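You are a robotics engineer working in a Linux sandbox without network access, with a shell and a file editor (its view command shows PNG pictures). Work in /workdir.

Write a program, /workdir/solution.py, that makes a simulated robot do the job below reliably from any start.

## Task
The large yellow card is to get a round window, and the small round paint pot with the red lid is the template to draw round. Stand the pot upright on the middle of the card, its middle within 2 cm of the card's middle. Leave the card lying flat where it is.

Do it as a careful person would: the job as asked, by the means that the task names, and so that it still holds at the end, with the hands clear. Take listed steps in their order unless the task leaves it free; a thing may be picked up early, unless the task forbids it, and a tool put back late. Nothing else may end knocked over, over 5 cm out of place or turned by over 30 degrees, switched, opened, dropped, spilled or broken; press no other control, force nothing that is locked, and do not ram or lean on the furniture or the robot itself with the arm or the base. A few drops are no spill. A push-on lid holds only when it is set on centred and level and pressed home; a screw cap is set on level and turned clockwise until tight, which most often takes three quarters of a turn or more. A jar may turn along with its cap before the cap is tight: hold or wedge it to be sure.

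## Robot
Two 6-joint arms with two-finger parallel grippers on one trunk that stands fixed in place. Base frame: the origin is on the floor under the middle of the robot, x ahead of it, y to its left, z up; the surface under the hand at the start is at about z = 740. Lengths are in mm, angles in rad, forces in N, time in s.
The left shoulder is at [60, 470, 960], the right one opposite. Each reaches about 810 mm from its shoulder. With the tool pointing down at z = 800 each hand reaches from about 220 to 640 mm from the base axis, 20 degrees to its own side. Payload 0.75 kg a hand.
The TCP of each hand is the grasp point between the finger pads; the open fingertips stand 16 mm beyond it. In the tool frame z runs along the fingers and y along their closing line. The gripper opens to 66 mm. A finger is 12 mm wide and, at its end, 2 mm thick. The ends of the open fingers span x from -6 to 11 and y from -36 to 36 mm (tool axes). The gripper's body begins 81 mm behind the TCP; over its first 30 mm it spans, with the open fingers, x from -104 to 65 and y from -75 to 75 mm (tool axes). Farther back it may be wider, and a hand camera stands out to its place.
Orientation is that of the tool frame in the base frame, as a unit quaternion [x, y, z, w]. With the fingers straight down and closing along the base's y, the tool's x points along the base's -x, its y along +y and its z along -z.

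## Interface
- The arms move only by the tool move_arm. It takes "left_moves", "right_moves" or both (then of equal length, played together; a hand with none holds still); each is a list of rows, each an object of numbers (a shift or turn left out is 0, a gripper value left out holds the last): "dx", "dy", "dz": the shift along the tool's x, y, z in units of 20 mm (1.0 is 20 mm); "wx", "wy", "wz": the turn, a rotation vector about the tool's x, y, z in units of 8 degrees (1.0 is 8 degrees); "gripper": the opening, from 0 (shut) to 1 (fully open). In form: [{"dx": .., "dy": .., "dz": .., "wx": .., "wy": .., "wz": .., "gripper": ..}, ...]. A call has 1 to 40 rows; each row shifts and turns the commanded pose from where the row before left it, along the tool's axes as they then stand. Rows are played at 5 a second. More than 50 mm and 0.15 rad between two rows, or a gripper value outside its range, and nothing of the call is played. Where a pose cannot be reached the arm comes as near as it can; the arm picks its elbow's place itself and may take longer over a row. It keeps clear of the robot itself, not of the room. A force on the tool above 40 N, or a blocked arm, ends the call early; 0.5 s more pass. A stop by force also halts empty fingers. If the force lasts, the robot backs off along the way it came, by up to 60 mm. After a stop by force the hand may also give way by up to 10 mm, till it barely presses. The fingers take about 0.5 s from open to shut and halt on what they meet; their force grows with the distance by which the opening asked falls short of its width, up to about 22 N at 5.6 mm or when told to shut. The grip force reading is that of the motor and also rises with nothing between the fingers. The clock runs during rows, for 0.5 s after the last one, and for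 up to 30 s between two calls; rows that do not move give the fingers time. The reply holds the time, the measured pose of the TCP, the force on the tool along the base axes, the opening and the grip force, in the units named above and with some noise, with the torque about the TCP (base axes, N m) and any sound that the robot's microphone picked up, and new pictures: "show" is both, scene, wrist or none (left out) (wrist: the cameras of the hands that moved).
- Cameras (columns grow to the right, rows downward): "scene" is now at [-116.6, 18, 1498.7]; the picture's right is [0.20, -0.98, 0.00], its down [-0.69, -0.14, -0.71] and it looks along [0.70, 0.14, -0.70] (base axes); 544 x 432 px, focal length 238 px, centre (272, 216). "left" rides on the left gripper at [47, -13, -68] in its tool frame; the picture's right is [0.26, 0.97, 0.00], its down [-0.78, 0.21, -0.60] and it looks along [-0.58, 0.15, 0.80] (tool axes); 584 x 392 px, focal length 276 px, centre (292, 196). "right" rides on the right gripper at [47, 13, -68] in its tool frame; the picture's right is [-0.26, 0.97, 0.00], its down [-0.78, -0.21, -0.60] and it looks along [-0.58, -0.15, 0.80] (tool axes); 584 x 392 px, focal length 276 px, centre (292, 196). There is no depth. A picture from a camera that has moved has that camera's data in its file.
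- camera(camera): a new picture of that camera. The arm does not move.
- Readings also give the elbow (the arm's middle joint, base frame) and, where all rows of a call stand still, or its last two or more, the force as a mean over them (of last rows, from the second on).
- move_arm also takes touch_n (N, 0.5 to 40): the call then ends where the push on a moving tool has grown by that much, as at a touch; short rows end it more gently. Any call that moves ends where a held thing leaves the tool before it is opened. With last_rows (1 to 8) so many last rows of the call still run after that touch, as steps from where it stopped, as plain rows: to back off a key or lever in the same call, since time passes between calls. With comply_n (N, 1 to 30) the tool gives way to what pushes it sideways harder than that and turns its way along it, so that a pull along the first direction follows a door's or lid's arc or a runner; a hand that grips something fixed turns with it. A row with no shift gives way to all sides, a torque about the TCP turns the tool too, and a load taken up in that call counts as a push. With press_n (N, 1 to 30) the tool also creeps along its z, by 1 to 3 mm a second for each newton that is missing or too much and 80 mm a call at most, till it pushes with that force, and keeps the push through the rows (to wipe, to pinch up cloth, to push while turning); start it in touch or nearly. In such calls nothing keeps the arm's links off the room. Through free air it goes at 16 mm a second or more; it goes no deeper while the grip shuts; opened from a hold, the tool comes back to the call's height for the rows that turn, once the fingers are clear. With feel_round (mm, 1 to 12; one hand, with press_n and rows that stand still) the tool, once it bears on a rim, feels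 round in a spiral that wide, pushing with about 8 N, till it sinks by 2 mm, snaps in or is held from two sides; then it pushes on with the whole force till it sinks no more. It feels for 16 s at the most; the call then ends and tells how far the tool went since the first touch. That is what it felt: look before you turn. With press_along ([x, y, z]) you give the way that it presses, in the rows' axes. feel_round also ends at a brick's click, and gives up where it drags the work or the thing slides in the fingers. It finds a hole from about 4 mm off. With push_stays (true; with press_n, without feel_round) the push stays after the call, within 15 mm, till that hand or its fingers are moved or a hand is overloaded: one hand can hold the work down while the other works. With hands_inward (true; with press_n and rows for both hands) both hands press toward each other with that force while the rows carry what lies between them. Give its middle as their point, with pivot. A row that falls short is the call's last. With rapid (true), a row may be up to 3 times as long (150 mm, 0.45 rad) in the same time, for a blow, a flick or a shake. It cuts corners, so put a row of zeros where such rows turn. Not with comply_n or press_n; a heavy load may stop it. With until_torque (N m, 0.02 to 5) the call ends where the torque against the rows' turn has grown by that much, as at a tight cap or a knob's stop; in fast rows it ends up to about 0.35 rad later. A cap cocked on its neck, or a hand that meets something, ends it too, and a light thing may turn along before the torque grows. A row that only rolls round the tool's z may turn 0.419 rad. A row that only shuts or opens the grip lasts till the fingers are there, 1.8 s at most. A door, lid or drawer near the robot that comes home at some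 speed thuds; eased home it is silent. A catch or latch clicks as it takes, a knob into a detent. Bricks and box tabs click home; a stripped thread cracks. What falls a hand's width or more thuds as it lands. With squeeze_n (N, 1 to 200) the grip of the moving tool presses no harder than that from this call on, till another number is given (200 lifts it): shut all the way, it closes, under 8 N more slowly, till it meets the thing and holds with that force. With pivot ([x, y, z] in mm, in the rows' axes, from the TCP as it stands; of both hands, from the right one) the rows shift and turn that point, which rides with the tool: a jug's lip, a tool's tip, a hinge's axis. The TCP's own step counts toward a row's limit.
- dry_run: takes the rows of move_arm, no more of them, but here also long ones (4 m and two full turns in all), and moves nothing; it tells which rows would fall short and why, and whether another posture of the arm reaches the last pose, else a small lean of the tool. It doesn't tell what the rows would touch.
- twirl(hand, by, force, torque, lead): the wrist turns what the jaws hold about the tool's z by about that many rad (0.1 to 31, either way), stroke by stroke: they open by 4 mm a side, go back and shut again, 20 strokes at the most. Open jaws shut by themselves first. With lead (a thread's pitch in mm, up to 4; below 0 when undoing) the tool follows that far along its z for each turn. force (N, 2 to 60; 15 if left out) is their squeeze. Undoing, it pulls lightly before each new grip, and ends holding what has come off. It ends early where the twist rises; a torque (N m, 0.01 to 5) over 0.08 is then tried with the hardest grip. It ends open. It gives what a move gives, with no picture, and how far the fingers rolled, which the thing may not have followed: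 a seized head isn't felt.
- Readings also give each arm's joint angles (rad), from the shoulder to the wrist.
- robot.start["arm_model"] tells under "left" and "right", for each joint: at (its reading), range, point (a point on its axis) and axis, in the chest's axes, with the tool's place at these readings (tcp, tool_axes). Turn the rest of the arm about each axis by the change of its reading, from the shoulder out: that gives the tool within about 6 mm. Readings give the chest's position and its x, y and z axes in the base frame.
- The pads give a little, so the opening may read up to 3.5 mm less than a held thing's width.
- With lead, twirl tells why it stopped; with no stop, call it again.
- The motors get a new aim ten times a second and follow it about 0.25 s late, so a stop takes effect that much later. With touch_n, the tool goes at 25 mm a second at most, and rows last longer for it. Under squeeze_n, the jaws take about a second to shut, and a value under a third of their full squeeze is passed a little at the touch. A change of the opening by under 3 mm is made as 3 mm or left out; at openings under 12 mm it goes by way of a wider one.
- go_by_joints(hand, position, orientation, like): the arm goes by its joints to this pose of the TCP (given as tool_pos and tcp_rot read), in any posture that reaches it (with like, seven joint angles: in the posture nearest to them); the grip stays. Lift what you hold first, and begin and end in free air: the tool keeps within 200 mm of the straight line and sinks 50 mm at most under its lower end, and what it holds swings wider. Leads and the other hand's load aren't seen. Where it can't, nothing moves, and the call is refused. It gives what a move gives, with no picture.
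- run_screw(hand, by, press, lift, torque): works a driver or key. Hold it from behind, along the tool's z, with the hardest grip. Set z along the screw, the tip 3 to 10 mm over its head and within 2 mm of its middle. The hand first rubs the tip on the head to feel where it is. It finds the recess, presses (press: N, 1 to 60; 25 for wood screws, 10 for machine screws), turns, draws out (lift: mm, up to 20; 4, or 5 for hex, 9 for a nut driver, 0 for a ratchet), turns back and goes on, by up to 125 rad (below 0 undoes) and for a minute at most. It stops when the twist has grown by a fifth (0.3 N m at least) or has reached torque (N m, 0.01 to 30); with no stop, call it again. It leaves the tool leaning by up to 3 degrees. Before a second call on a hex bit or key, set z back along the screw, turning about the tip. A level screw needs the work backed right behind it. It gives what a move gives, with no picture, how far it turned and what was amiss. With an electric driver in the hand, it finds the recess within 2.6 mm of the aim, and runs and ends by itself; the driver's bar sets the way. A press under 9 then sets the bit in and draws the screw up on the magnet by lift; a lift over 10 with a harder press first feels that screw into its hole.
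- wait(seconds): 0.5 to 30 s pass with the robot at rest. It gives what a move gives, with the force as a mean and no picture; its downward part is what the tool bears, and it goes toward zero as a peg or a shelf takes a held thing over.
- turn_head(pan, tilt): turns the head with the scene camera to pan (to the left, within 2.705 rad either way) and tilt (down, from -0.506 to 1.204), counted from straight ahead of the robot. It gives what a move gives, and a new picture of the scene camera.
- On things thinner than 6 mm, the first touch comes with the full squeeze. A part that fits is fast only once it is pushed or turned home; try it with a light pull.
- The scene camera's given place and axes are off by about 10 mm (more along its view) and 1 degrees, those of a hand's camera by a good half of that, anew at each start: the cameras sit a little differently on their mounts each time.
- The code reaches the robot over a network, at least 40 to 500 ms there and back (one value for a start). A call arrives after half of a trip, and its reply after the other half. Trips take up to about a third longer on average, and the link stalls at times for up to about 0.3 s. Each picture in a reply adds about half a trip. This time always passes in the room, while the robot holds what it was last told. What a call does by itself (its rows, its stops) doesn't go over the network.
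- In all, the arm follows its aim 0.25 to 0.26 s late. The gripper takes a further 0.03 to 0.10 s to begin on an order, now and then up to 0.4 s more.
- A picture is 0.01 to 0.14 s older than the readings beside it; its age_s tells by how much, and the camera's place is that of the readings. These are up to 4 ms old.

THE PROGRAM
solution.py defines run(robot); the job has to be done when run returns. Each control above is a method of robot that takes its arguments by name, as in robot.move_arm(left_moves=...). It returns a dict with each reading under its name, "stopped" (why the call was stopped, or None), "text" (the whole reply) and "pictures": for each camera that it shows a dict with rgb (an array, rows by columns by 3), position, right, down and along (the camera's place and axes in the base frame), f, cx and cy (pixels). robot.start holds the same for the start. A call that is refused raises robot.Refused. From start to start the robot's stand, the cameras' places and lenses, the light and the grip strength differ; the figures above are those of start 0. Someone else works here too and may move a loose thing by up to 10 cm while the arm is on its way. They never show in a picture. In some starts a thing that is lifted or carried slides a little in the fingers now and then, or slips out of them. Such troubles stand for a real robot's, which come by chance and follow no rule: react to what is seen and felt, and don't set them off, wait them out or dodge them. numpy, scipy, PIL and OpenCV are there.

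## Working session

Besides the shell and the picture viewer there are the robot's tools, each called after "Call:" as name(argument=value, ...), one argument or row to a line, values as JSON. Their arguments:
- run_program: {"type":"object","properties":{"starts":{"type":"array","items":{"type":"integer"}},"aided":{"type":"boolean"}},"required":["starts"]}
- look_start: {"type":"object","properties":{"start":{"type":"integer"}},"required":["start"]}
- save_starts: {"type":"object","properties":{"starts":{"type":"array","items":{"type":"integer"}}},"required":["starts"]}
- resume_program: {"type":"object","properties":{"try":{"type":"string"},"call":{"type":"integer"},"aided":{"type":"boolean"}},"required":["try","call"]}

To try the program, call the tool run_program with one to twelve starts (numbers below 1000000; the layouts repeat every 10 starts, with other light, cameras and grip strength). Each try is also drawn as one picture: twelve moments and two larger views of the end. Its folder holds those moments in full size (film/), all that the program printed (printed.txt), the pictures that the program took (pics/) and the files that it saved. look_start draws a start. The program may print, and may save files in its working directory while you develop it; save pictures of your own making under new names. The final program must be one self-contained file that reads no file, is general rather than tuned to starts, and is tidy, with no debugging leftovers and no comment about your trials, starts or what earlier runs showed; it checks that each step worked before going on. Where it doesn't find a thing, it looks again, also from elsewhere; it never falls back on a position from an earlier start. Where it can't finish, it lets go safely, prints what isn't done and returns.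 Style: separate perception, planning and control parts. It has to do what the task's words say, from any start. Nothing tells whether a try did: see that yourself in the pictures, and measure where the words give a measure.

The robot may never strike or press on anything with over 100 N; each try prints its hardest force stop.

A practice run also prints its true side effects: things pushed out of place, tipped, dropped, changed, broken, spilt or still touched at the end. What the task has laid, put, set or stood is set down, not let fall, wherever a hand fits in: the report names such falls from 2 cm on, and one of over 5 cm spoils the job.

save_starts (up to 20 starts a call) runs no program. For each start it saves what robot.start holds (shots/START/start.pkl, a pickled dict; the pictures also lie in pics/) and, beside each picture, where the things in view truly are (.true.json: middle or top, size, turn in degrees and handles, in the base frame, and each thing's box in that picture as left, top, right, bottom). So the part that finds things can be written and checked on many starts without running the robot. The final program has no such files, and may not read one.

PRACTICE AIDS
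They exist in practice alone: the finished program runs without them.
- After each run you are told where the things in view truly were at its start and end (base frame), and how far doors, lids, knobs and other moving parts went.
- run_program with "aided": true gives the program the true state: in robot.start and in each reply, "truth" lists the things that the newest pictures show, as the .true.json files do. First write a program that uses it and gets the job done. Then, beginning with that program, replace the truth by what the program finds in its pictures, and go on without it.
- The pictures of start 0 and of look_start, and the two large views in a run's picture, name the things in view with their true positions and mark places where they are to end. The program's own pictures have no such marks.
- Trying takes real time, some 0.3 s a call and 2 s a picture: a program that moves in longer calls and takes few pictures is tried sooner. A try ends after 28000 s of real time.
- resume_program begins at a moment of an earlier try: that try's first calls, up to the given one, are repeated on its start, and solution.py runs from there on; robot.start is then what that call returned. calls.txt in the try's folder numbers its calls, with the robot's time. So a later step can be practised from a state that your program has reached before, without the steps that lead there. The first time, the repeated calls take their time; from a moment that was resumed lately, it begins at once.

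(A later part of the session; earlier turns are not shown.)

Call:
run_program(
  starts=[130570,241681,352792,463803,574914,685025,796136,807247,918358,29469,163582,274693],
)

```text
start 130570: the program ran to its end; ended at 65 s after 44 calls; force stops 0; side effects: none; picture: runs/023_start130570/film.png
truly, at the start (base frame, mm): paint pot middle [430.0, 10.0, 760.0], turned -90.0 degrees; perforated card middle [643.0, 146.0, 744.0], its own corners [[572.0, 249.0, 742.0], [564.0, 49.0, 742.0], [714.0, 43.0, 742.0], [722.0, 243.0, 742.0]], 100% lying open; paint pot lid middle [430.0, 10.0, 776.0], turned -90.0 degrees; cutting mat middle [650.0, 150.0, 741.0], turned -90.0 degrees; steel ruler middle [651.0, 321.0, 742.0], turned 179.0 degrees; paper strip middle [550.0, -114.0, 740.0], its own corners [[452.0, -78.0, 740.0], [645.0, -160.0, 740.0], [649.0, -151.0, 740.0], [456.0, -69.0, 740.0]], 100% lying open; paper folding stick middle [535.0, -225.0, 743.0], turned -4.0 degrees; glue stick cap middle [655.0, -215.0, 816.0], turned -90.0 degrees
truly, at the end (base frame, mm): paint pot middle [646.0, 144.0, 762.0], turned -82.0 degrees; perforated card middle [643.0, 146.0, 743.0], its own corners [[573.0, 249.0, 742.0], [564.0, 49.0, 742.0], [714.0, 43.0, 742.0], [722.0, 243.0, 742.0]], 100% lying open; wooden gift tag middle [515.0, -350.0, 741.0], turned -96.0 degrees; wooden gift tag middle [510.0, -445.0, 741.0], turned -85.0 degrees; paper folding stick middle [535.0, -225.0, 743.0], turned -4.0 degrees; perforated card middle [545.0, 585.0, 742.0], its own corners [[467.0, 682.0, 740.0], [474.0, 482.0, 740.0], [624.0, 488.0, 740.0], [617.0, 687.0, 740.0]], 100% lying open; glue stick cap middle [655.0, -215.0, 816.0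], turned -90.0 degrees; wooden plaque middle [640.0, -415.0, 743.0], turned -86.0 degrees
truly, parts that move: corner rounder button slides from 0 (shut) to 8 (open) mm: -0 at the start, -0 to -0 on the way, -0 at the end; embosser upper die slides from 0 (shut) to 4 (open) mm: -0 at the start, -0 to -0 on the way, -0 at the end; punch drawer slides from 0 (shut) to 92 (open) mm: 0 at the start, 0 to 0 on the way, 0 at the end; circle punch ram slides from 0 (shut) to 4 (open) mm: -0 at the start, -0 to -0 on the way, -0 at the end; embosser lever turns from 0 (shut) to 28 (open) degrees: -0 at the start, -0 to -0 on the way, -0 at the end
Done: the pot stands upright on the card, 2 mm from its middle.

start 241681: the program ran to its end; ended at 67 s after 42 calls; force stops 0; side effects: none; picture: runs/023_start241681/film.png
truly, at the start (base frame, mm): paint pot middle [380.0, 10.0, 760.0], turned -90.0 degrees; perforated card middle [593.0, 146.0, 744.0], its own corners [[522.0, 249.0, 742.0], [514.0, 49.0, 742.0], [664.0, 43.0, 742.0], [672.0, 243.0, 742.0]], 100% lying open; paint pot lid middle [380.0, 10.0, 776.0], turned -90.0 degrees; cutting mat middle [600.0, 150.0, 741.0], turned -90.0 degrees; paper strip middle [500.0, -114.0, 740.0], its own corners [[402.0, -78.0, 740.0], [595.0, -160.0, 740.0], [599.0, -151.0, 740.0], [406.0, -69.0, 740.0]], 100% lying open; steel ruler middle [601.0, 321.0, 742.0], turned 179.0 degrees; paper folding stick middle [485.0, -225.0, 743.0], turned -4.0 degrees; glue stick cap middle [605.0, -215.0, 816.0], turned -90.0 degrees; glue stick middle [605.0, -215.0, 778.0], turned -90.0 degrees; wooden gift tag middle [465.0, -350.0, 741.0], turned -96.0 degrees; eraser middle [600.0, -290.0,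 745.0], turned -22.0 degrees; perforated card middle [495.0, 585.0, 742.0], its own corners [[417.0, 682.0, 740.0], [424.0, 482.0, 740.0], [574.0, 488.0, 740.0], [567.0, 687.0, 740.0]], 100% lying open
truly, at the end (base frame, mm): paint pot middle [599.0, 142.0, 762.0], turned -66.0 degrees; perforated card middle [593.0, 146.0, 743.0], its own corners [[522.0, 250.0, 742.0], [513.0, 50.0, 742.0], [663.0, 43.0, 742.0], [672.0, 243.0, 742.0]], 100% lying open; wooden gift tag middle [465.0, -350.0, 741.0], turned -96.0 degrees; wooden gift tag middle [460.0, -445.0, 741.0], turned -85.0 degrees; paper folding stick middle [485.0, -225.0, 743.0], turned -4.0 degrees; glue stick cap middle [605.0, -215.0, 816.0], turned -90.0 degrees; perforated card middle [495.0, 585.0, 742.0], its own corners [[417.0, 682.0, 740.0], [424.0, 482.0, 740.0], [574.0, 488.0, 740.0], [567.0, 687.0, 740.0]], 100% lying open; wooden plaque middle [590.0, -415.0, 743.0], turned -86.0 degrees; steel ruler middle [601.0, 321.0, 742.0], turned 179.0 degrees; eraser middle [600.0, -290.0, 745.0], turned -22.0 degrees; glue stick middle [605.0, -215.0, 778.0], turned -90.0 degrees; paper strip middle [500.0, -114.0, 740.0], its own corners [[402.0, -78.0, 740.0], [595.0, -160.0, 740.0], [599.0, -151.0, 740.0], [406.0, -69.0, 740.0]], 100% lying open; paint pot lid middle [599.0, 141.0, 779.0], turned -66.0 degrees
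truly, parts that move: corner rounder button slides from 0 (shut) to 8 (open) mm: -0 at the start, -0 to -0 on the way, -0 at the end; embosser lever turns from 0 (shut) to 28 (open) degrees: -0 at the start, -0 to -0 on the way, -0 at the end; punch drawer slides from 0 (shut) to 92 (open) mm: 0 at the start, 0 to 0 on the way, 0 at the end; stapler arm turns from 0 (shut) to 10 (open) degrees: -0 at the start, -0 to -0 on the way, -0 at the end; circle punch lever turns from 0 (shut) to 24 (open) degrees: -0 at the start, -0 to -0 on the way, -0 at the end; embosser upper die slides from 0 (shut) to 4 (open) mm: -0 at the start, -0 to -0 on the way, -0 at the end
Done: the pot stands upright on the card, 8 mm from its middle.

start 352792: the program ran to its end; ended at 60 s after 41 calls; force stops 0; side effects: none; picture: runs/023_start352792/film.png
truly, at the start (base frame, mm): paint pot middle [380.0, -40.0, 760.0], turned -90.0 degrees; perforated card middle [593.0, 96.0, 744.0], its own corners [[522.0, 199.0, 742.0], [514.0, -1.0, 742.0], [664.0, -7.0, 742.0], [672.0, 193.0, 742.0]], 100% lying open; paint pot lid middle [380.0, -40.0, 776.0], turned -90.0 degrees; paper strip middle [500.0, -164.0, 740.0], its own corners [[402.0, -128.0, 740.0], [595.0, -210.0, 740.0], [599.0, -201.0, 740.0], [406.0, -119.0, 740.0]], 100% lying open; paper folding stick middle [485.0, -275.0, 743.0], turned -4.0 degrees; glue stick cap middle [605.0, -265.0, 816.0], turned -90.0 degrees; glue stick middle [605.0, -265.0, 778.0], turned -90.0 degrees; wooden gift tag middle [465.0, -400.0, 741.0], turned -96.0 degrees; cutting mat middle [600.0, 100.0, 741.0], turned -90.0 degrees; eraser middle [600.0, -340.0, 745.0], turned -22.0 degrees; steel ruler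 middle [601.0, 271.0, 742.0], turned 179.0 degrees
truly, at the end (base frame, mm): paint pot middle [594.0, 92.0, 762.0], turned -69.0 degrees; perforated card middle [593.0, 96.0, 743.0], its own corners [[522.0, 199.0, 742.0], [514.0, -1.0, 742.0], [664.0, -7.0, 742.0], [672.0, 193.0, 742.0]], 100% lying open; wooden gift tag middle [465.0, -400.0, 741.0], turned -96.0 degrees; wooden gift tag middle [460.0, -495.0, 741.0], turned -85.0 degrees; paper folding stick middle [485.0, -275.0, 743.0], turned -4.0 degrees; perforated card middle [495.0, 535.0, 742.0], its own corners [[417.0, 632.0, 740.0], [424.0, 432.0, 740.0], [574.0, 438.0, 740.0], [567.0, 637.0, 740.0]], 100% lying open; glue stick cap middle [605.0, -265.0, 816.0], turned -90.0 degrees; paper strip middle [500.0, -164.0, 740.0], its own corners [[402.0, -128.0, 740.0], [595.0, -210.0, 740.0], [599.0, -201.0, 740.0], [406.0, -119.0, 740.0]], 100% lying open; glue stick middle [605.0, -265.0, 778.0], turned -90.0 degrees; eraser middle [600.0, -340.0, 745.0], turned -22.0 degrees; wooden plaque middle [590.0, -465.0, 743.0], turned -86.0 degrees; steel ruler middle [601.0, 271.0, 742.0], turned 179.0 degrees
truly, parts that move: corner rounder button slides from 0 (shut) to 8 (open) mm: -0 at the start, -0 to -0 on the way, -0 at the end; embosser upper die slides from 0 (shut) to 4 (open) mm: -0 at the start, -0 to -0 on the way, -0 at the end; punch drawer slides from 0 (shut) to 92 (open) mm: 0 at the start, 0 to 0 on the way, 0 at the end; embosser lever turns from 0 (shut) to 28 (open) degrees: -0 at the start, -0 to -0 on the way, -0 at the end; circle punch ram slides from 0 (shut) to 4 (open) mm: -0 at the start, -0 to -0 on the way, -0 at the end
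Done: the pot stands upright on the card, 5 mm from its middle.

start 463803: the program ran to its end; ended at 76 s after 48 calls; force stops 0; side effects: none; picture: runs/023_start463803/film.png
truly, at the start (base frame, mm): paint pot middle [430.0, 10.0, 760.0], turned -90.0 degrees; perforated card middle [643.0, 146.0, 744.0], its own corners [[572.0, 249.0, 742.0], [564.0, 49.0, 742.0], [714.0, 43.0, 742.0], [722.0, 243.0, 742.0]], 100% lying open; paint pot lid middle [430.0, 10.0, 776.0], turned -90.0 degrees; paper strip middle [550.0, -114.0, 740.0], its own corners [[452.0, -78.0, 740.0], [645.0, -160.0, 740.0], [649.0, -151.0, 740.0], [456.0, -69.0, 740.0]], 100% lying open; paper folding stick middle [535.0, -225.0, 743.0], turned -4.0 degrees; glue stick cap middle [655.0, -215.0, 816.0], turned -90.0 degrees; glue stick middle [655.0, -215.0, 778.0], turned -90.0 degrees; wooden gift tag middle [515.0, -350.0, 741.0], turned -96.0 degrees; eraser middle [650.0, -290.0, 745.0], turned -22.0 degrees; cutting mat middle [650.0, 150.0, 741.0], turned -90.0 degrees; wooden gift tag middle [510.0, -445.0, 741.0], turned -85.0 degrees; thanks stamp middle [755.0, -228.0, 768.0], turned -71.0 degrees; steel ruler middle [651.0, 321.0, 742.0], turned 179.0 degrees; wooden plaque middle [640.0, -415.0, 743.0], turned -86.0 degrees
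truly, at the end (base frame, mm): paint pot middle [647.0, 141.0, 762.0], turned -76.0 degrees; perforated card middle [644.0, 146.0, 743.0], its own corners [[572.0, 248.0, 742.0], [565.0, 48.0, 742.0], [715.0, 43.0, 742.0], [722.0, 243.0, 742.0]], 100% lying open; wooden gift tag middle [515.0, -350.0, 741.0], turned -96.0 degrees; wooden gift tag middle [510.0, -445.0, 741.0], turned -85.0 degrees; paper folding stick middle [535.0, -225.0, 743.0], turned -4.0 degrees; perforated card middle [545.0, 585.0, 742.0], its own corners [[467.0, 682.0, 740.0], [474.0, 482.0, 740.0], [624.0, 488.0, 740.0], [617.0, 687.0, 740.0]], 100% lying open; glue stick cap middle [655.0, -215.0, 816.0], turned -90.0 degrees
truly, parts that move: corner rounder button slides from 0 (shut) to 8 (open) mm: -0 at the start, -0 to -0 on the way, -0 at the end; punch drawer slides from 0 (shut) to 92 (open) mm: 0 at the start, 0 to 0 on the way, 0 at the end; embosser upper die slides from 0 (shut) to 4 (open) mm: -0 at the start, -0 to -0 on the way, -0 at the end; embosser lever turns from 0 (shut) to 28 (open) degrees: -0 at the start, -0 to -0 on the way, -0 at the end; stapler arm turns from 0 (shut) to 10 (open) degrees: -0 at the start, -0 to -0 on the way, -0 at the end; circle punch lever turns from 0 (shut) to 24 (open) degrees: -0 at the start, -0 to -0 on the way, -0 at the end
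Done: the pot stands upright on the card, 7 mm from its middle.

start 574914: the program ran to its end; ended at 61 s after 42 calls; force stops 0; side effects: none; picture: runs/023_start574914/film.png
truly, at the start (base frame, mm): paint pot middle [380.0, 10.0, 760.0], turned -90.0 degrees; perforated card middle [593.0, 146.0, 744.0], its own corners [[522.0, 249.0, 742.0], [514.0, 49.0, 742.0], [664.0, 43.0, 742.0], [672.0, 243.0, 742.0]], 100% lying open; paint pot lid middle [380.0, 10.0, 776.0], turned -90.0 degrees; steel ruler middle [601.0, 321.0, 742.0], turned 179.0 degrees; paper strip middle [500.0, -114.0, 740.0], its own corners [[402.0, -78.0, 740.0], [595.0, -160.0, 740.0], [599.0, -151.0, 740.0], [406.0, -69.0, 740.0]], 100% lying open; paper folding stick middle [485.0, -225.0, 743.0], turned -4.0 degrees; cutting mat middle [600.0, 150.0, 741.0], turned -90.0 degrees; glue stick cap middle [605.0, -215.0, 816.0], turned -90.0 degrees; perforated card middle [495.0, 585.0, 742.0], its own corners [[417.0, 682.0, 740.0], [424.0, 482.0, 740.0], [574.0, 488.0, 740.0], [567.0, 687.0, 740.0]], 100% lying open; glue stick middle [605.0, -215.0, 778.0], turned -90.0 degrees; wooden gift tag middle [465.0, -350.0, 741.0], turned -96.0 degrees; postcard middle [655.0, 570.0, 740.0], its own corners [[617.0, 651.0, 740.0], [594.0, 505.0, 742.0], [693.0, 489.0, 740.0], [716.0, 635.0, 740.0]], 100% lying open; eraser middle [600.0, -290.0, 745.0], turned -22.0 degrees; paper scrap middle [795.0, 435.0, 741.0], its own corners [[760.0, 449.0, 740.0], [823.0, 409.0, 742.0], [831.0, 421.0, 742.0], [767.0, 461.0, 740.0]], 100% lying open; punch drawer middle [839.0, 320.0, 748.0], slid to 0.0 (shut 0.0, open 92.0); circle punch ram middle [865.0, 320.0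, 777.0], slid to -0.0 (shut 0.0, open 4.0)
truly, at the end (base frame, mm): paint pot middle [600.0, 145.0, 762.0], turned -66.0 degrees; perforated card middle [593.0, 146.0, 743.0], its own corners [[523.0, 249.0, 742.0], [514.0, 49.0, 742.0], [664.0, 43.0, 742.0], [672.0, 243.0, 742.0]], 100% lying open; wooden gift tag middle [465.0, -350.0, 741.0], turned -96.0 degrees; wooden gift tag middle [460.0, -445.0, 741.0], turned -85.0 degrees; paper folding stick middle [485.0, -225.0, 743.0], turned -4.0 degrees; glue stick cap middle [605.0, -215.0, 816.0], turned -90.0 degrees; wooden plaque middle [590.0, -415.0, 743.0], turned -86.0 degrees; perforated card middle [495.0, 585.0, 742.0], its own corners [[417.0, 682.0, 740.0], [424.0, 482.0, 740.0], [574.0, 488.0, 740.0], [567.0, 687.0, 740.0]], 100% lying open; steel ruler middle [601.0, 321.0, 742.0], turned 179.0 degrees; eraser middle [600.0, -290.0, 745.0], turned -22.0 degrees; glue stick middle [605.0, -215.0, 778.0], turned -90.0 degrees; paper strip middle [500.0, -114.0, 740.0], its own corners [[402.0, -78.0, 740.0], [595.0, -160.0, 740.0], [599.0, -151.0, 740.0], [406.0, -69.0, 740.0]], 100% lying open; green-backed scouring sponge middle [580.0, -575.0, 756.0]; paint pot lid middle [600.0, 145.0, 779.0], turned -66.0 degrees
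truly, parts that move: punch drawer slides from 0 (shut) to 92 (open) mm: 0 at the start, 0 to 0 on the way, 0 at the end; circle punch ram slides from 0 (shut) to 4 (open) mm: -0 at the start, -0 to -0 on the way, -0 at the end; corner rounder button slides from 0 (shut) to 8 (open) mm: -0 at the start, -0 to -0 on the way, -0 at the end; embosser upper die slides from 0 (shut) to 4 (open) mm: -0 at the start, -0 to -0 on the way, -0 at the end; embosser lever turns from 0 (shut) to 28 (open) degrees: -0 at the start, -0 to -0 on the way, -0 at the end
Done: the pot stands upright on the card, 5 mm from its middle.

start 685025: the program ran to its end; ended at 59 s after 42 calls; force stops 0; side effects: none; picture: runs/023_start685025/film.png
truly, at the start (base frame, mm): paint pot middle [380.0, -40.0, 760.0], turned -90.0 degrees; perforated card middle [593.0, 96.0, 744.0], its own corners [[522.0, 199.0, 742.0], [514.0, -1.0, 742.0], [664.0, -7.0, 742.0], [672.0, 193.0, 742.0]], 100% lying open; paint pot lid middle [380.0, -40.0, 776.0], turned -90.0 degrees; paper strip middle [500.0, -164.0, 740.0], its own corners [[402.0, -128.0, 740.0], [595.0, -210.0, 740.0], [599.0, -201.0, 740.0], [406.0, -119.0, 740.0]], 100% lying open; paper folding stick middle [485.0, -275.0, 743.0], turned -4.0 degrees; glue stick cap middle [605.0, -265.0, 816.0], turned -90.0 degrees; glue stick middle [605.0, -265.0, 778.0], turned -90.0 degrees; wooden gift tag middle [465.0, -400.0, 741.0], turned -96.0 degrees; cutting mat middle [600.0, 100.0, 741.0], turned -90.0 degrees; eraser middle [600.0, -340.0, 745.0], turned -22.0 degrees; steel ruler middle [601.0, 271.0, 742.0], turned 179.0 degrees
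truly, at the end (base frame, mm): paint pot middle [595.0, 97.0, 762.0], turned -68.0 degrees; perforated card middle [594.0, 95.0, 743.0], its own corners [[523.0, 198.0, 742.0], [515.0, -1.0, 742.0], [665.0, -8.0, 742.0], [673.0, 192.0, 742.0]], 100% lying open; wooden gift tag middle [465.0, -400.0, 741.0], turned -96.0 degrees; paper folding stick middle [485.0, -275.0, 743.0], turned -4.0 degrees; wooden gift tag middle [460.0, -495.0, 741.0], turned -85.0 degrees; perforated card middle [495.0, 535.0, 742.0], its own corners [[417.0, 632.0, 740.0], [424.0, 432.0, 740.0], [574.0, 438.0, 740.0], [567.0, 637.0, 740.0]], 100% lying open; glue stick cap middle [605.0, -265.0, 816.0], turned -90.0 degrees; paper strip middle [500.0, -164.0, 740.0], its own corners [[402.0, -128.0, 740.0], [595.0, -210.0, 740.0], [599.0, -201.0, 740.0], [406.0, -119.0, 740.0]], 100% lying open; glue stick middle [605.0, -265.0, 778.0], turned -90.0 degrees; eraser middle [600.0, -340.0, 745.0], turned -22.0 degrees; wooden plaque middle [590.0, -465.0, 743.0], turned -86.0 degrees; steel ruler middle [601.0, 271.0, 742.0], turned 179.0 degrees
truly, parts that move: corner rounder button slides from 0 (shut) to 8 (open) mm: -0 at the start, -0 to -0 on the way, -0 at the end; embosser upper die slides from 0 (shut) to 4 (open) mm: -0 at the start, -0 to -0 on the way, -0 at the end; punch drawer slides from 0 (shut) to 92 (open) mm: 0 at the start, 0 to 0 on the way, 0 at the end; embosser lever turns from 0 (shut) to 28 (open) degrees: -0 at the start, -0 to -0 on the way, -0 at the end; circle punch ram slides from 0 (shut) to 4 (open) mm: -0 at the start, -0 to -0 on the way, -0 at the end
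Done: the pot stands upright on the card, 1 mm from its middle.

start 796136: the program ran to its end; ended at 64 s after 43 calls; force stops 0; side effects: none; picture: runs/023_start796136/film.png
truly, at the start (base frame, mm): paint pot middle [430.0, 10.0, 760.0], turned -90.0 degrees; perforated card middle [643.0, 146.0, 744.0], its own corners [[572.0, 249.0, 742.0], [564.0, 49.0, 742.0], [714.0, 43.0, 742.0], [722.0, 243.0, 742.0]], 100% lying open; paint pot lid middle [430.0, 10.0, 776.0], turned -90.0 degrees; steel ruler middle [651.0, 321.0, 742.0], turned 179.0 degrees; cutting mat middle [650.0, 150.0, 741.0], turned -90.0 degrees; paper strip middle [550.0, -114.0, 740.0], its own corners [[452.0, -78.0, 740.0], [645.0, -160.0, 740.0], [649.0, -151.0, 740.0], [456.0, -69.0, 740.0]], 100% lying open; paper folding stick middle [535.0, -225.0, 743.0], turned -4.0 degrees; perforated card middle [545.0, 585.0, 742.0], its own corners [[467.0, 682.0, 740.0], [474.0, 482.0, 740.0], [624.0, 488.0, 740.0], [617.0, 687.0, 740.0]], 100% lying open
truly, at the end (base frame, mm): paint pot middle [650.0, 144.0, 762.0], turned -87.0 degrees; perforated card middle [643.0, 146.0, 743.0], its own corners [[573.0, 249.0, 742.0], [564.0, 49.0, 742.0], [714.0, 43.0, 742.0], [723.0, 242.0, 742.0]], 100% lying open; wooden gift tag middle [515.0, -350.0, 741.0], turned -96.0 degrees; wooden gift tag middle [510.0, -445.0, 741.0], turned -85.0 degrees; paper folding stick middle [535.0, -225.0, 743.0], turned -4.0 degrees; perforated card middle [545.0, 585.0, 742.0], its own corners [[467.0, 682.0, 740.0], [474.0, 482.0, 740.0], [624.0, 488.0, 740.0], [617.0, 687.0, 740.0]], 100% lying open; glue stick cap middle [655.0, -215.0, 816.0], turned -90.0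 degrees; wooden plaque middle [640.0, -415.0, 743.0], turned -86.0 degrees
truly, parts that move: corner rounder button slides from 0 (shut) to 8 (open) mm: -0 at the start, -0 to -0 on the way, -0 at the end; punch drawer slides from 0 (shut) to 92 (open) mm: 0 at the start, 0 to 0 on the way, 0 at the end; circle punch ram slides from 0 (shut) to 4 (open) mm: -0 at the start, -0 to -0 on the way, -0 at the end; embosser lever turns from 0 (shut) to 28 (open) degrees: -0 at the start, -0 to -0 on the way, -0 at the end; circle punch lever turns from 0 (shut) to 24 (open) degrees: -0 at the start, -0 to -0 on the way, -0 at the end; embosser upper die slides from 0 (shut) to 4 (open) mm: -0 at the start, -0 to -0 on the way, -0 at the end
Done: the pot stands upright on the card, 6 mm from its middle.

start 807247: the program ran to its end; ended at 58 s after 41 calls; force stops 0; side effects: none; picture: runs/023_start807247/film.png
truly, at the start (base frame, mm): paint pot middle [380.0, 10.0, 760.0], turned -90.0 degrees; perforated card middle [593.0, 146.0, 744.0], its own corners [[522.0, 249.0, 742.0], [514.0, 50.0, 742.0], [664.0, 44.0, 742.0], [672.0, 243.0, 742.0]], 100% lying open; paint pot lid middle [380.0, 10.0, 776.0], turned -90.0 degrees; paper strip middle [500.0, -114.0, 740.0], its own corners [[402.0, -78.0, 740.0], [595.0, -160.0, 740.0], [599.0, -151.0, 740.0], [406.0, -69.0, 740.0]], 100% lying open; paper folding stick middle [485.0, -225.0, 743.0], turned -4.0 degrees; steel ruler middle [601.0, 321.0, 742.0], turned 179.0 degrees; glue stick cap middle [605.0, -215.0, 816.0], turned -90.0 degrees; cutting mat middle [600.0, 150.0, 741.0], turned -90.0 degrees; glue stick middle [605.0, -215.0, 778.0], turned -90.0 degrees;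 wooden gift tag middle [465.0, -350.0, 741.0], turned -96.0 degrees; perforated card middle [495.0, 585.0, 742.0], its own corners [[417.0, 682.0, 740.0], [424.0, 483.0, 740.0], [573.0, 488.0, 740.0], [566.0, 687.0, 740.0]], 100% lying open; eraser middle [600.0, -290.0, 745.0], turned -22.0 degrees; wooden gift tag middle [460.0, -445.0, 741.0], turned -85.0 degrees; postcard middle [655.0, 570.0, 740.0], its own corners [[617.0, 651.0, 740.0], [594.0, 505.0, 742.0], [693.0, 489.0, 740.0], [716.0, 635.0, 740.0]], 100% lying open
truly, at the end (base frame, mm): paint pot middle [595.0, 146.0, 762.0], turned -64.0 degrees; perforated card middle [594.0, 145.0, 743.0], its own corners [[523.0, 248.0, 742.0], [515.0, 48.0, 742.0], [665.0, 43.0, 742.0], [673.0, 243.0, 742.0]], 100% lying open; wooden gift tag middle [465.0, -350.0, 741.0], turned -96.0 degrees; wooden gift tag middle [460.0, -445.0, 741.0], turned -85.0 degrees; paper folding stick middle [485.0, -225.0, 743.0], turned -4.0 degrees; glue stick cap middle [605.0, -215.0, 816.0], turned -90.0 degrees; perforated card middle [495.0, 585.0, 742.0], its own corners [[417.0, 682.0, 740.0], [424.0, 483.0, 740.0], [573.0, 488.0, 740.0], [566.0, 687.0, 740.0]], 100% lying open; wooden plaque middle [590.0, -415.0, 743.0], turned -86.0 degrees; steel ruler middle [601.0, 321.0, 742.0], turned 179.0 degrees; eraser middle [600.0, -290.0, 745.0], turned -22.0 degrees; glue stick middle [605.0, -215.0, 778.0], turned -90.0 degrees; paper strip middle [500.0, -114.0, 740.0], its own corners [[402.0, -78.0, 740.0], [595.0, -160.0, 740.0], [599.0, -151.0, 740.0], [406.0, -69.0, 740.0]], 100% lying open; green-backed scouring sponge middle [580.0, -575.0, 756.0]; paint pot lid middle [595.0, 146.0, 779.0], turned -64.0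 degrees
truly, parts that move: corner rounder button slides from 0 (shut) to 8 (open) mm: -0 at the start, -0 to -0 on the way, -0 at the end; embosser upper die slides from 0 (shut) to 4 (open) mm: -0 at the start, -0 to -0 on the way, -0 at the end; punch drawer slides from 0 (shut) to 92 (open) mm: 0 at the start, 0 to 0 on the way, 0 at the end; embosser lever turns from 0 (shut) to 28 (open) degrees: -0 at the start, -0 to -0 on the way, -0 at the end; circle punch ram slides from 0 (shut) to 4 (open) mm: -0 at the start, -0 to -0 on the way, -0 at the end
Done: the pot stands upright on the card, 0 mm from its middle.

start 918358: the program ran to its end; ended at 59 s after 40 calls; force stops 0; side effects: none; picture: runs/023_start918358/film.png
truly, at the start (base frame, mm): paint pot middle [380.0, -40.0, 760.0], turned -90.0 degrees; perforated card middle [593.0, 96.0, 744.0], its own corners [[522.0, 199.0, 742.0], [514.0, 0.0, 742.0], [664.0, -6.0, 742.0], [672.0, 193.0, 742.0]], 100% lying open; paint pot lid middle [380.0, -40.0, 776.0], turned -90.0 degrees; paper strip middle [500.0, -164.0, 740.0], its own corners [[402.0, -128.0, 740.0], [595.0, -210.0, 740.0], [599.0, -201.0, 740.0], [406.0, -119.0, 740.0]], 100% lying open; cutting mat middle [600.0, 100.0, 741.0], turned -90.0 degrees; steel ruler middle [601.0, 271.0, 742.0], turned 179.0 degrees; paper folding stick middle [485.0, -275.0, 743.0], turned -4.0 degrees; glue stick cap middle [605.0, -265.0, 816.0], turned -90.0 degrees; glue stick middle [605.0, -265.0, 778.0], turned -90.0 degrees; wooden gift tag middle [465.0, -400.0, 741.0], turned -96.0 degrees
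truly, at the end (base frame, mm): paint pot middle [598.0, 96.0, 762.0], turned -71.0 degrees; perforated card middle [593.0, 96.0, 743.0], its own corners [[523.0, 199.0, 742.0], [514.0, -1.0, 742.0], [664.0, -7.0, 742.0], [673.0, 193.0, 742.0]], 100% lying open; wooden gift tag middle [465.0, -400.0, 741.0], turned -96.0 degrees; wooden gift tag middle [460.0, -495.0, 741.0], turned -85.0 degrees; paper folding stick middle [485.0, -275.0, 743.0], turned -4.0 degrees; glue stick cap middle [605.0, -265.0, 816.0], turned -90.0 degrees; perforated card middle [495.0, 535.0, 742.0], its own corners [[417.0, 632.0, 740.0], [424.0, 433.0, 740.0], [573.0, 438.0, 740.0], [566.0, 637.0, 740.0]], 100% lying open; paper strip middle [500.0, -164.0, 740.0], its own corners [[402.0, -128.0, 740.0], [595.0, -210.0, 740.0], [599.0, -201.0, 740.0], [406.0, -119.0, 740.0]], 100% lying open; glue stick middle [605.0, -265.0, 778.0], turned -90.0 degrees; eraser middle [600.0, -340.0, 745.0], turned -22.0 degrees; wooden plaque middle [590.0, -465.0, 743.0], turned -86.0 degrees; steel ruler middle [601.0, 271.0, 742.0], turned 179.0 degrees
truly, parts that move: corner rounder button slides from 0 (shut) to 8 (open) mm: -0 at the start, -0 to -0 on the way, -0 at the end; embosser upper die slides from 0 (shut) to 4 (open) mm: -0 at the start, -0 to -0 on the way, -0 at the end; punch drawer slides from 0 (shut) to 92 (open) mm: 0 at the start, 0 to 0 on the way, 0 at the end; embosser lever turns from 0 (shut) to 28 (open) degrees: -0 at the start, -0 to -0 on the way, -0 at the end; circle punch ram slides from 0 (shut) to 4 (open) mm: -0 at the start, -0 to -0 on the way, -0 at the end
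Done: the pot stands upright on the card, 3 mm from its middle.

start 29469: the program ran to its end; ended at 65 s after 46 calls; force stops 0; side effects: none; picture: runs/023_start29469/film.png
truly, at the start (base frame, mm): paint pot middle [430.0, 10.0, 760.0], turned -90.0 degrees; perforated card middle [643.0, 146.0, 744.0], its own corners [[572.0, 249.0, 742.0], [564.0, 50.0, 742.0], [714.0, 44.0, 742.0], [722.0, 243.0, 742.0]], 100% lying open; paint pot lid middle [430.0, 10.0, 776.0], turned -90.0 degrees; paper strip middle [550.0, -114.0, 740.0], its own corners [[452.0, -78.0, 740.0], [645.0, -160.0, 740.0], [649.0, -151.0, 740.0], [456.0, -69.0, 740.0]], 100% lying open; paper folding stick middle [535.0, -225.0, 743.0], turned -4.0 degrees; glue stick cap middle [655.0, -215.0, 816.0], turned -90.0 degrees; glue stick middle [655.0, -215.0, 778.0], turned -90.0 degrees; wooden gift tag middle [515.0, -350.0, 741.0], turned -96.0 degrees; eraser middle [650.0, -290.0, 745.0], turned -22.0 degrees; wooden gift tag middle [510.0, -445.0, 741.0], turned -85.0 degrees; steel ruler middle [651.0, 321.0, 742.0], turned 179.0 degrees; thanks stamp middle [755.0, -228.0, 768.0], turned -71.0 degrees; cutting mat middle [650.0, 150.0, 741.0], turned -90.0 degrees; wooden plaque middle [640.0, -415.0, 743.0], turned -86.0 degrees
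truly, at the end (base frame, mm): paint pot middle [648.0, 144.0, 762.0], turned -84.0 degrees; perforated card middle [643.0, 146.0, 743.0], its own corners [[573.0, 250.0, 742.0], [564.0, 50.0, 742.0], [714.0, 43.0, 742.0], [723.0, 243.0, 742.0]], 100% lying open; wooden gift tag middle [515.0, -350.0, 741.0], turned -96.0 degrees; wooden gift tag middle [510.0, -445.0, 741.0], turned -85.0 degrees; paper folding stick middle [535.0, -225.0, 743.0], turned -4.0 degrees; perforated card middle [545.0, 585.0, 742.0], its own corners [[467.0, 682.0, 740.0], [474.0, 483.0, 740.0], [623.0, 488.0, 740.0], [616.0, 687.0, 740.0]], 100% lying open; glue stick cap middle [655.0, -215.0, 816.0], turned -90.0 degrees; wooden plaque middle [640.0, -415.0, 743.0], turned -86.0 degrees
truly, parts that move: corner rounder button slides from 0 (shut) to 8 (open) mm: -0 at the start, -0 to -0 on the way, -0 at the end; punch drawer slides from 0 (shut) to 92 (open) mm: 0 at the start, 0 to 0 on the way, 0 at the end; circle punch ram slides from 0 (shut) to 4 (open) mm: -0 at the start, -0 to -0 on the way, -0 at the end; embosser lever turns from 0 (shut) to 28 (open) degrees: -0 at the start, -0 to -0 on the way, -0 at the end; circle punch lever turns from 0 (shut) to 24 (open) degrees: -0 at the start, -0 to -0 on the way, -0 at the end; embosser upper die slides from 0 (shut) to 4 (open) mm: -0 at the start, -0 to -0 on the way, -0 at the end
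Done: the pot stands upright on the card, 6 mm from its middle.

start 163582: the program ran to its end; ended at 79 s after 46 calls; force stops 0; side effects: none; picture: runs/023_start163582/film.png
truly, at the start (base frame, mm): paint pot middle [380.0, -40.0, 760.0], turned -90.0 degrees; perforated card middle [593.0, 96.0, 744.0], its own corners [[522.0, 199.0, 742.0], [514.0, -1.0, 742.0], [664.0, -7.0, 742.0], [672.0, 193.0, 742.0]], 100% lying open; paint pot lid middle [380.0, -40.0, 776.0], turned -90.0 degrees; paper strip middle [500.0, -164.0, 740.0], its own corners [[402.0, -128.0, 740.0], [595.0, -210.0, 740.0], [599.0, -201.0, 740.0], [406.0, -119.0, 740.0]], 100% lying open; steel ruler middle [601.0, 271.0, 742.0], turned 179.0 degrees; paper folding stick middle [485.0, -275.0, 743.0], turned -4.0 degrees; cutting mat middle [600.0, 100.0, 741.0], turned -90.0 degrees; glue stick cap middle [605.0, -265.0, 816.0], turned -90.0 degrees; glue stick middle [605.0, -265.0, 778.0], turned -90.0 degrees; wooden gift tag middle [465.0, -400.0, 741.0], turned -96.0 degrees; perforated card middle [495.0, 535.0, 742.0], its own corners [[417.0, 632.0, 740.0], [424.0, 432.0, 740.0], [574.0, 438.0, 740.0], [567.0, 637.0, 740.0]], 100% lying open; eraser middle [600.0, -340.0, 745.0], turned -22.0 degrees
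truly, at the end (base frame, mm): paint pot middle [593.0, 91.0, 762.0], turned -69.0 degrees; perforated card middle [593.0, 96.0, 743.0], its own corners [[522.0, 199.0, 742.0], [514.0, -1.0, 742.0], [664.0, -7.0, 742.0], [672.0, 192.0, 742.0]], 100% lying open; wooden gift tag middle [465.0, -400.0, 741.0], turned -96.0 degrees; wooden gift tag middle [460.0, -495.0, 741.0], turned -85.0 degrees; paper folding stick middle [485.0, -275.0, 743.0], turned -4.0 degrees; perforated card middle [495.0, 535.0, 742.0], its own corners [[417.0, 632.0, 740.0], [424.0, 432.0, 740.0], [574.0, 438.0, 740.0], [567.0, 637.0, 740.0]], 100% lying open; glue stick cap middle [605.0, -265.0, 816.0], turned -90.0 degrees; paper strip middle [500.0, -164.0, 740.0], its own corners [[402.0, -128.0, 740.0], [595.0, -210.0, 740.0], [599.0, -201.0, 740.0], [406.0, -119.0, 740.0]], 100% lying open; glue stick middle [605.0, -265.0, 778.0], turned -90.0 degrees; eraser middle [600.0, -340.0, 745.0], turned -22.0 degrees; wooden plaque middle [590.0, -465.0, 743.0], turned -86.0 degrees; steel ruler middle [601.0, 271.0, 742.0], turned 179.0 degrees
truly, parts that move: corner rounder button slides from 0 (shut) to 8 (open) mm: -0 at the start, -0 to -0 on the way, -0 at the end; embosser upper die slides from 0 (shut) to 4 (open) mm: -0 at the start, -0 to -0 on the way, -0 at the end; embosser lever turns from 0 (shut) to 28 (open) degrees: -0 at the start, -0 to -0 on the way, -0 at the end; punch drawer slides from 0 (shut) to 92 (open) mm: 0 at the start, 0 to 0 on the way, 0 at the end; circle punch ram slides from 0 (shut) to 4 (open) mm: -0 at the start, -0 to -0 on the way, -0 at the end
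Done: the pot stands upright on the card, 5 mm from its middle.

start 274693: the program ran to its end; ended at 74 s after 43 calls; force stops 0; side effects: none; picture: runs/023_start274693/film.png
truly, at the start (base frame, mm): paint pot middle [430.0, 10.0, 760.0], turned -90.0 degrees; perforated card middle [643.0, 146.0, 744.0], its own corners [[572.0, 249.0, 742.0], [564.0, 50.0, 742.0], [714.0, 44.0, 742.0], [722.0, 243.0, 742.0]], 100% lying open; paint pot lid middle [430.0, 10.0, 776.0], turned -90.0 degrees; cutting mat middle [650.0, 150.0, 741.0], turned -90.0 degrees; paper strip middle [550.0, -114.0, 740.0], its own corners [[452.0, -78.0, 740.0], [645.0, -160.0, 740.0], [649.0, -151.0, 740.0], [456.0, -69.0, 740.0]], 100% lying open; steel ruler middle [651.0, 321.0, 742.0], turned 179.0 degrees; paper folding stick middle [535.0, -225.0, 743.0], turned -4.0 degrees
truly, at the end (base frame, mm): paint pot middle [648.0, 144.0, 762.0], turned -73.0 degrees; perforated card middle [643.0, 146.0, 743.0], its own corners [[572.0, 249.0, 742.0], [564.0, 49.0, 742.0], [714.0, 43.0, 742.0], [722.0, 243.0, 742.0]], 100% lying open; wooden gift tag middle [515.0, -350.0, 741.0], turned -96.0 degrees; wooden gift tag middle [510.0, -445.0, 741.0], turned -85.0 degrees; paper folding stick middle [535.0, -225.0, 743.0], turned -4.0 degrees; perforated card middle [545.0, 585.0, 742.0], its own corners [[467.0, 682.0, 740.0], [474.0, 483.0, 740.0], [623.0, 488.0, 740.0], [616.0, 687.0, 740.0]], 100% lying open; glue stick cap middle [655.0, -215.0, 816.0], turned -90.0 degrees
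truly, parts that move: corner rounder button slides from 0 (shut) to 8 (open) mm: -0 at the start, -0 to -0 on the way, -0 at the end; embosser upper die slides from 0 (shut) to 4 (open) mm: -0 at the start, -0 to -0 on the way, -0 at the end; embosser lever turns from 0 (shut) to 28 (open) degrees: -0 at the start, -0 to -0 on the way, -0 at the end; punch drawer slides from 0 (shut) to 92 (open) mm: 0 at the start, 0 to 0 on the way, 0 at the end; circle punch lever turns from 0 (shut) to 24 (open) degrees: -0 at the start, -0 to -0 on the way, -0 at the end
Done: the pot stands upright on the card, 5 mm from its middle.
```

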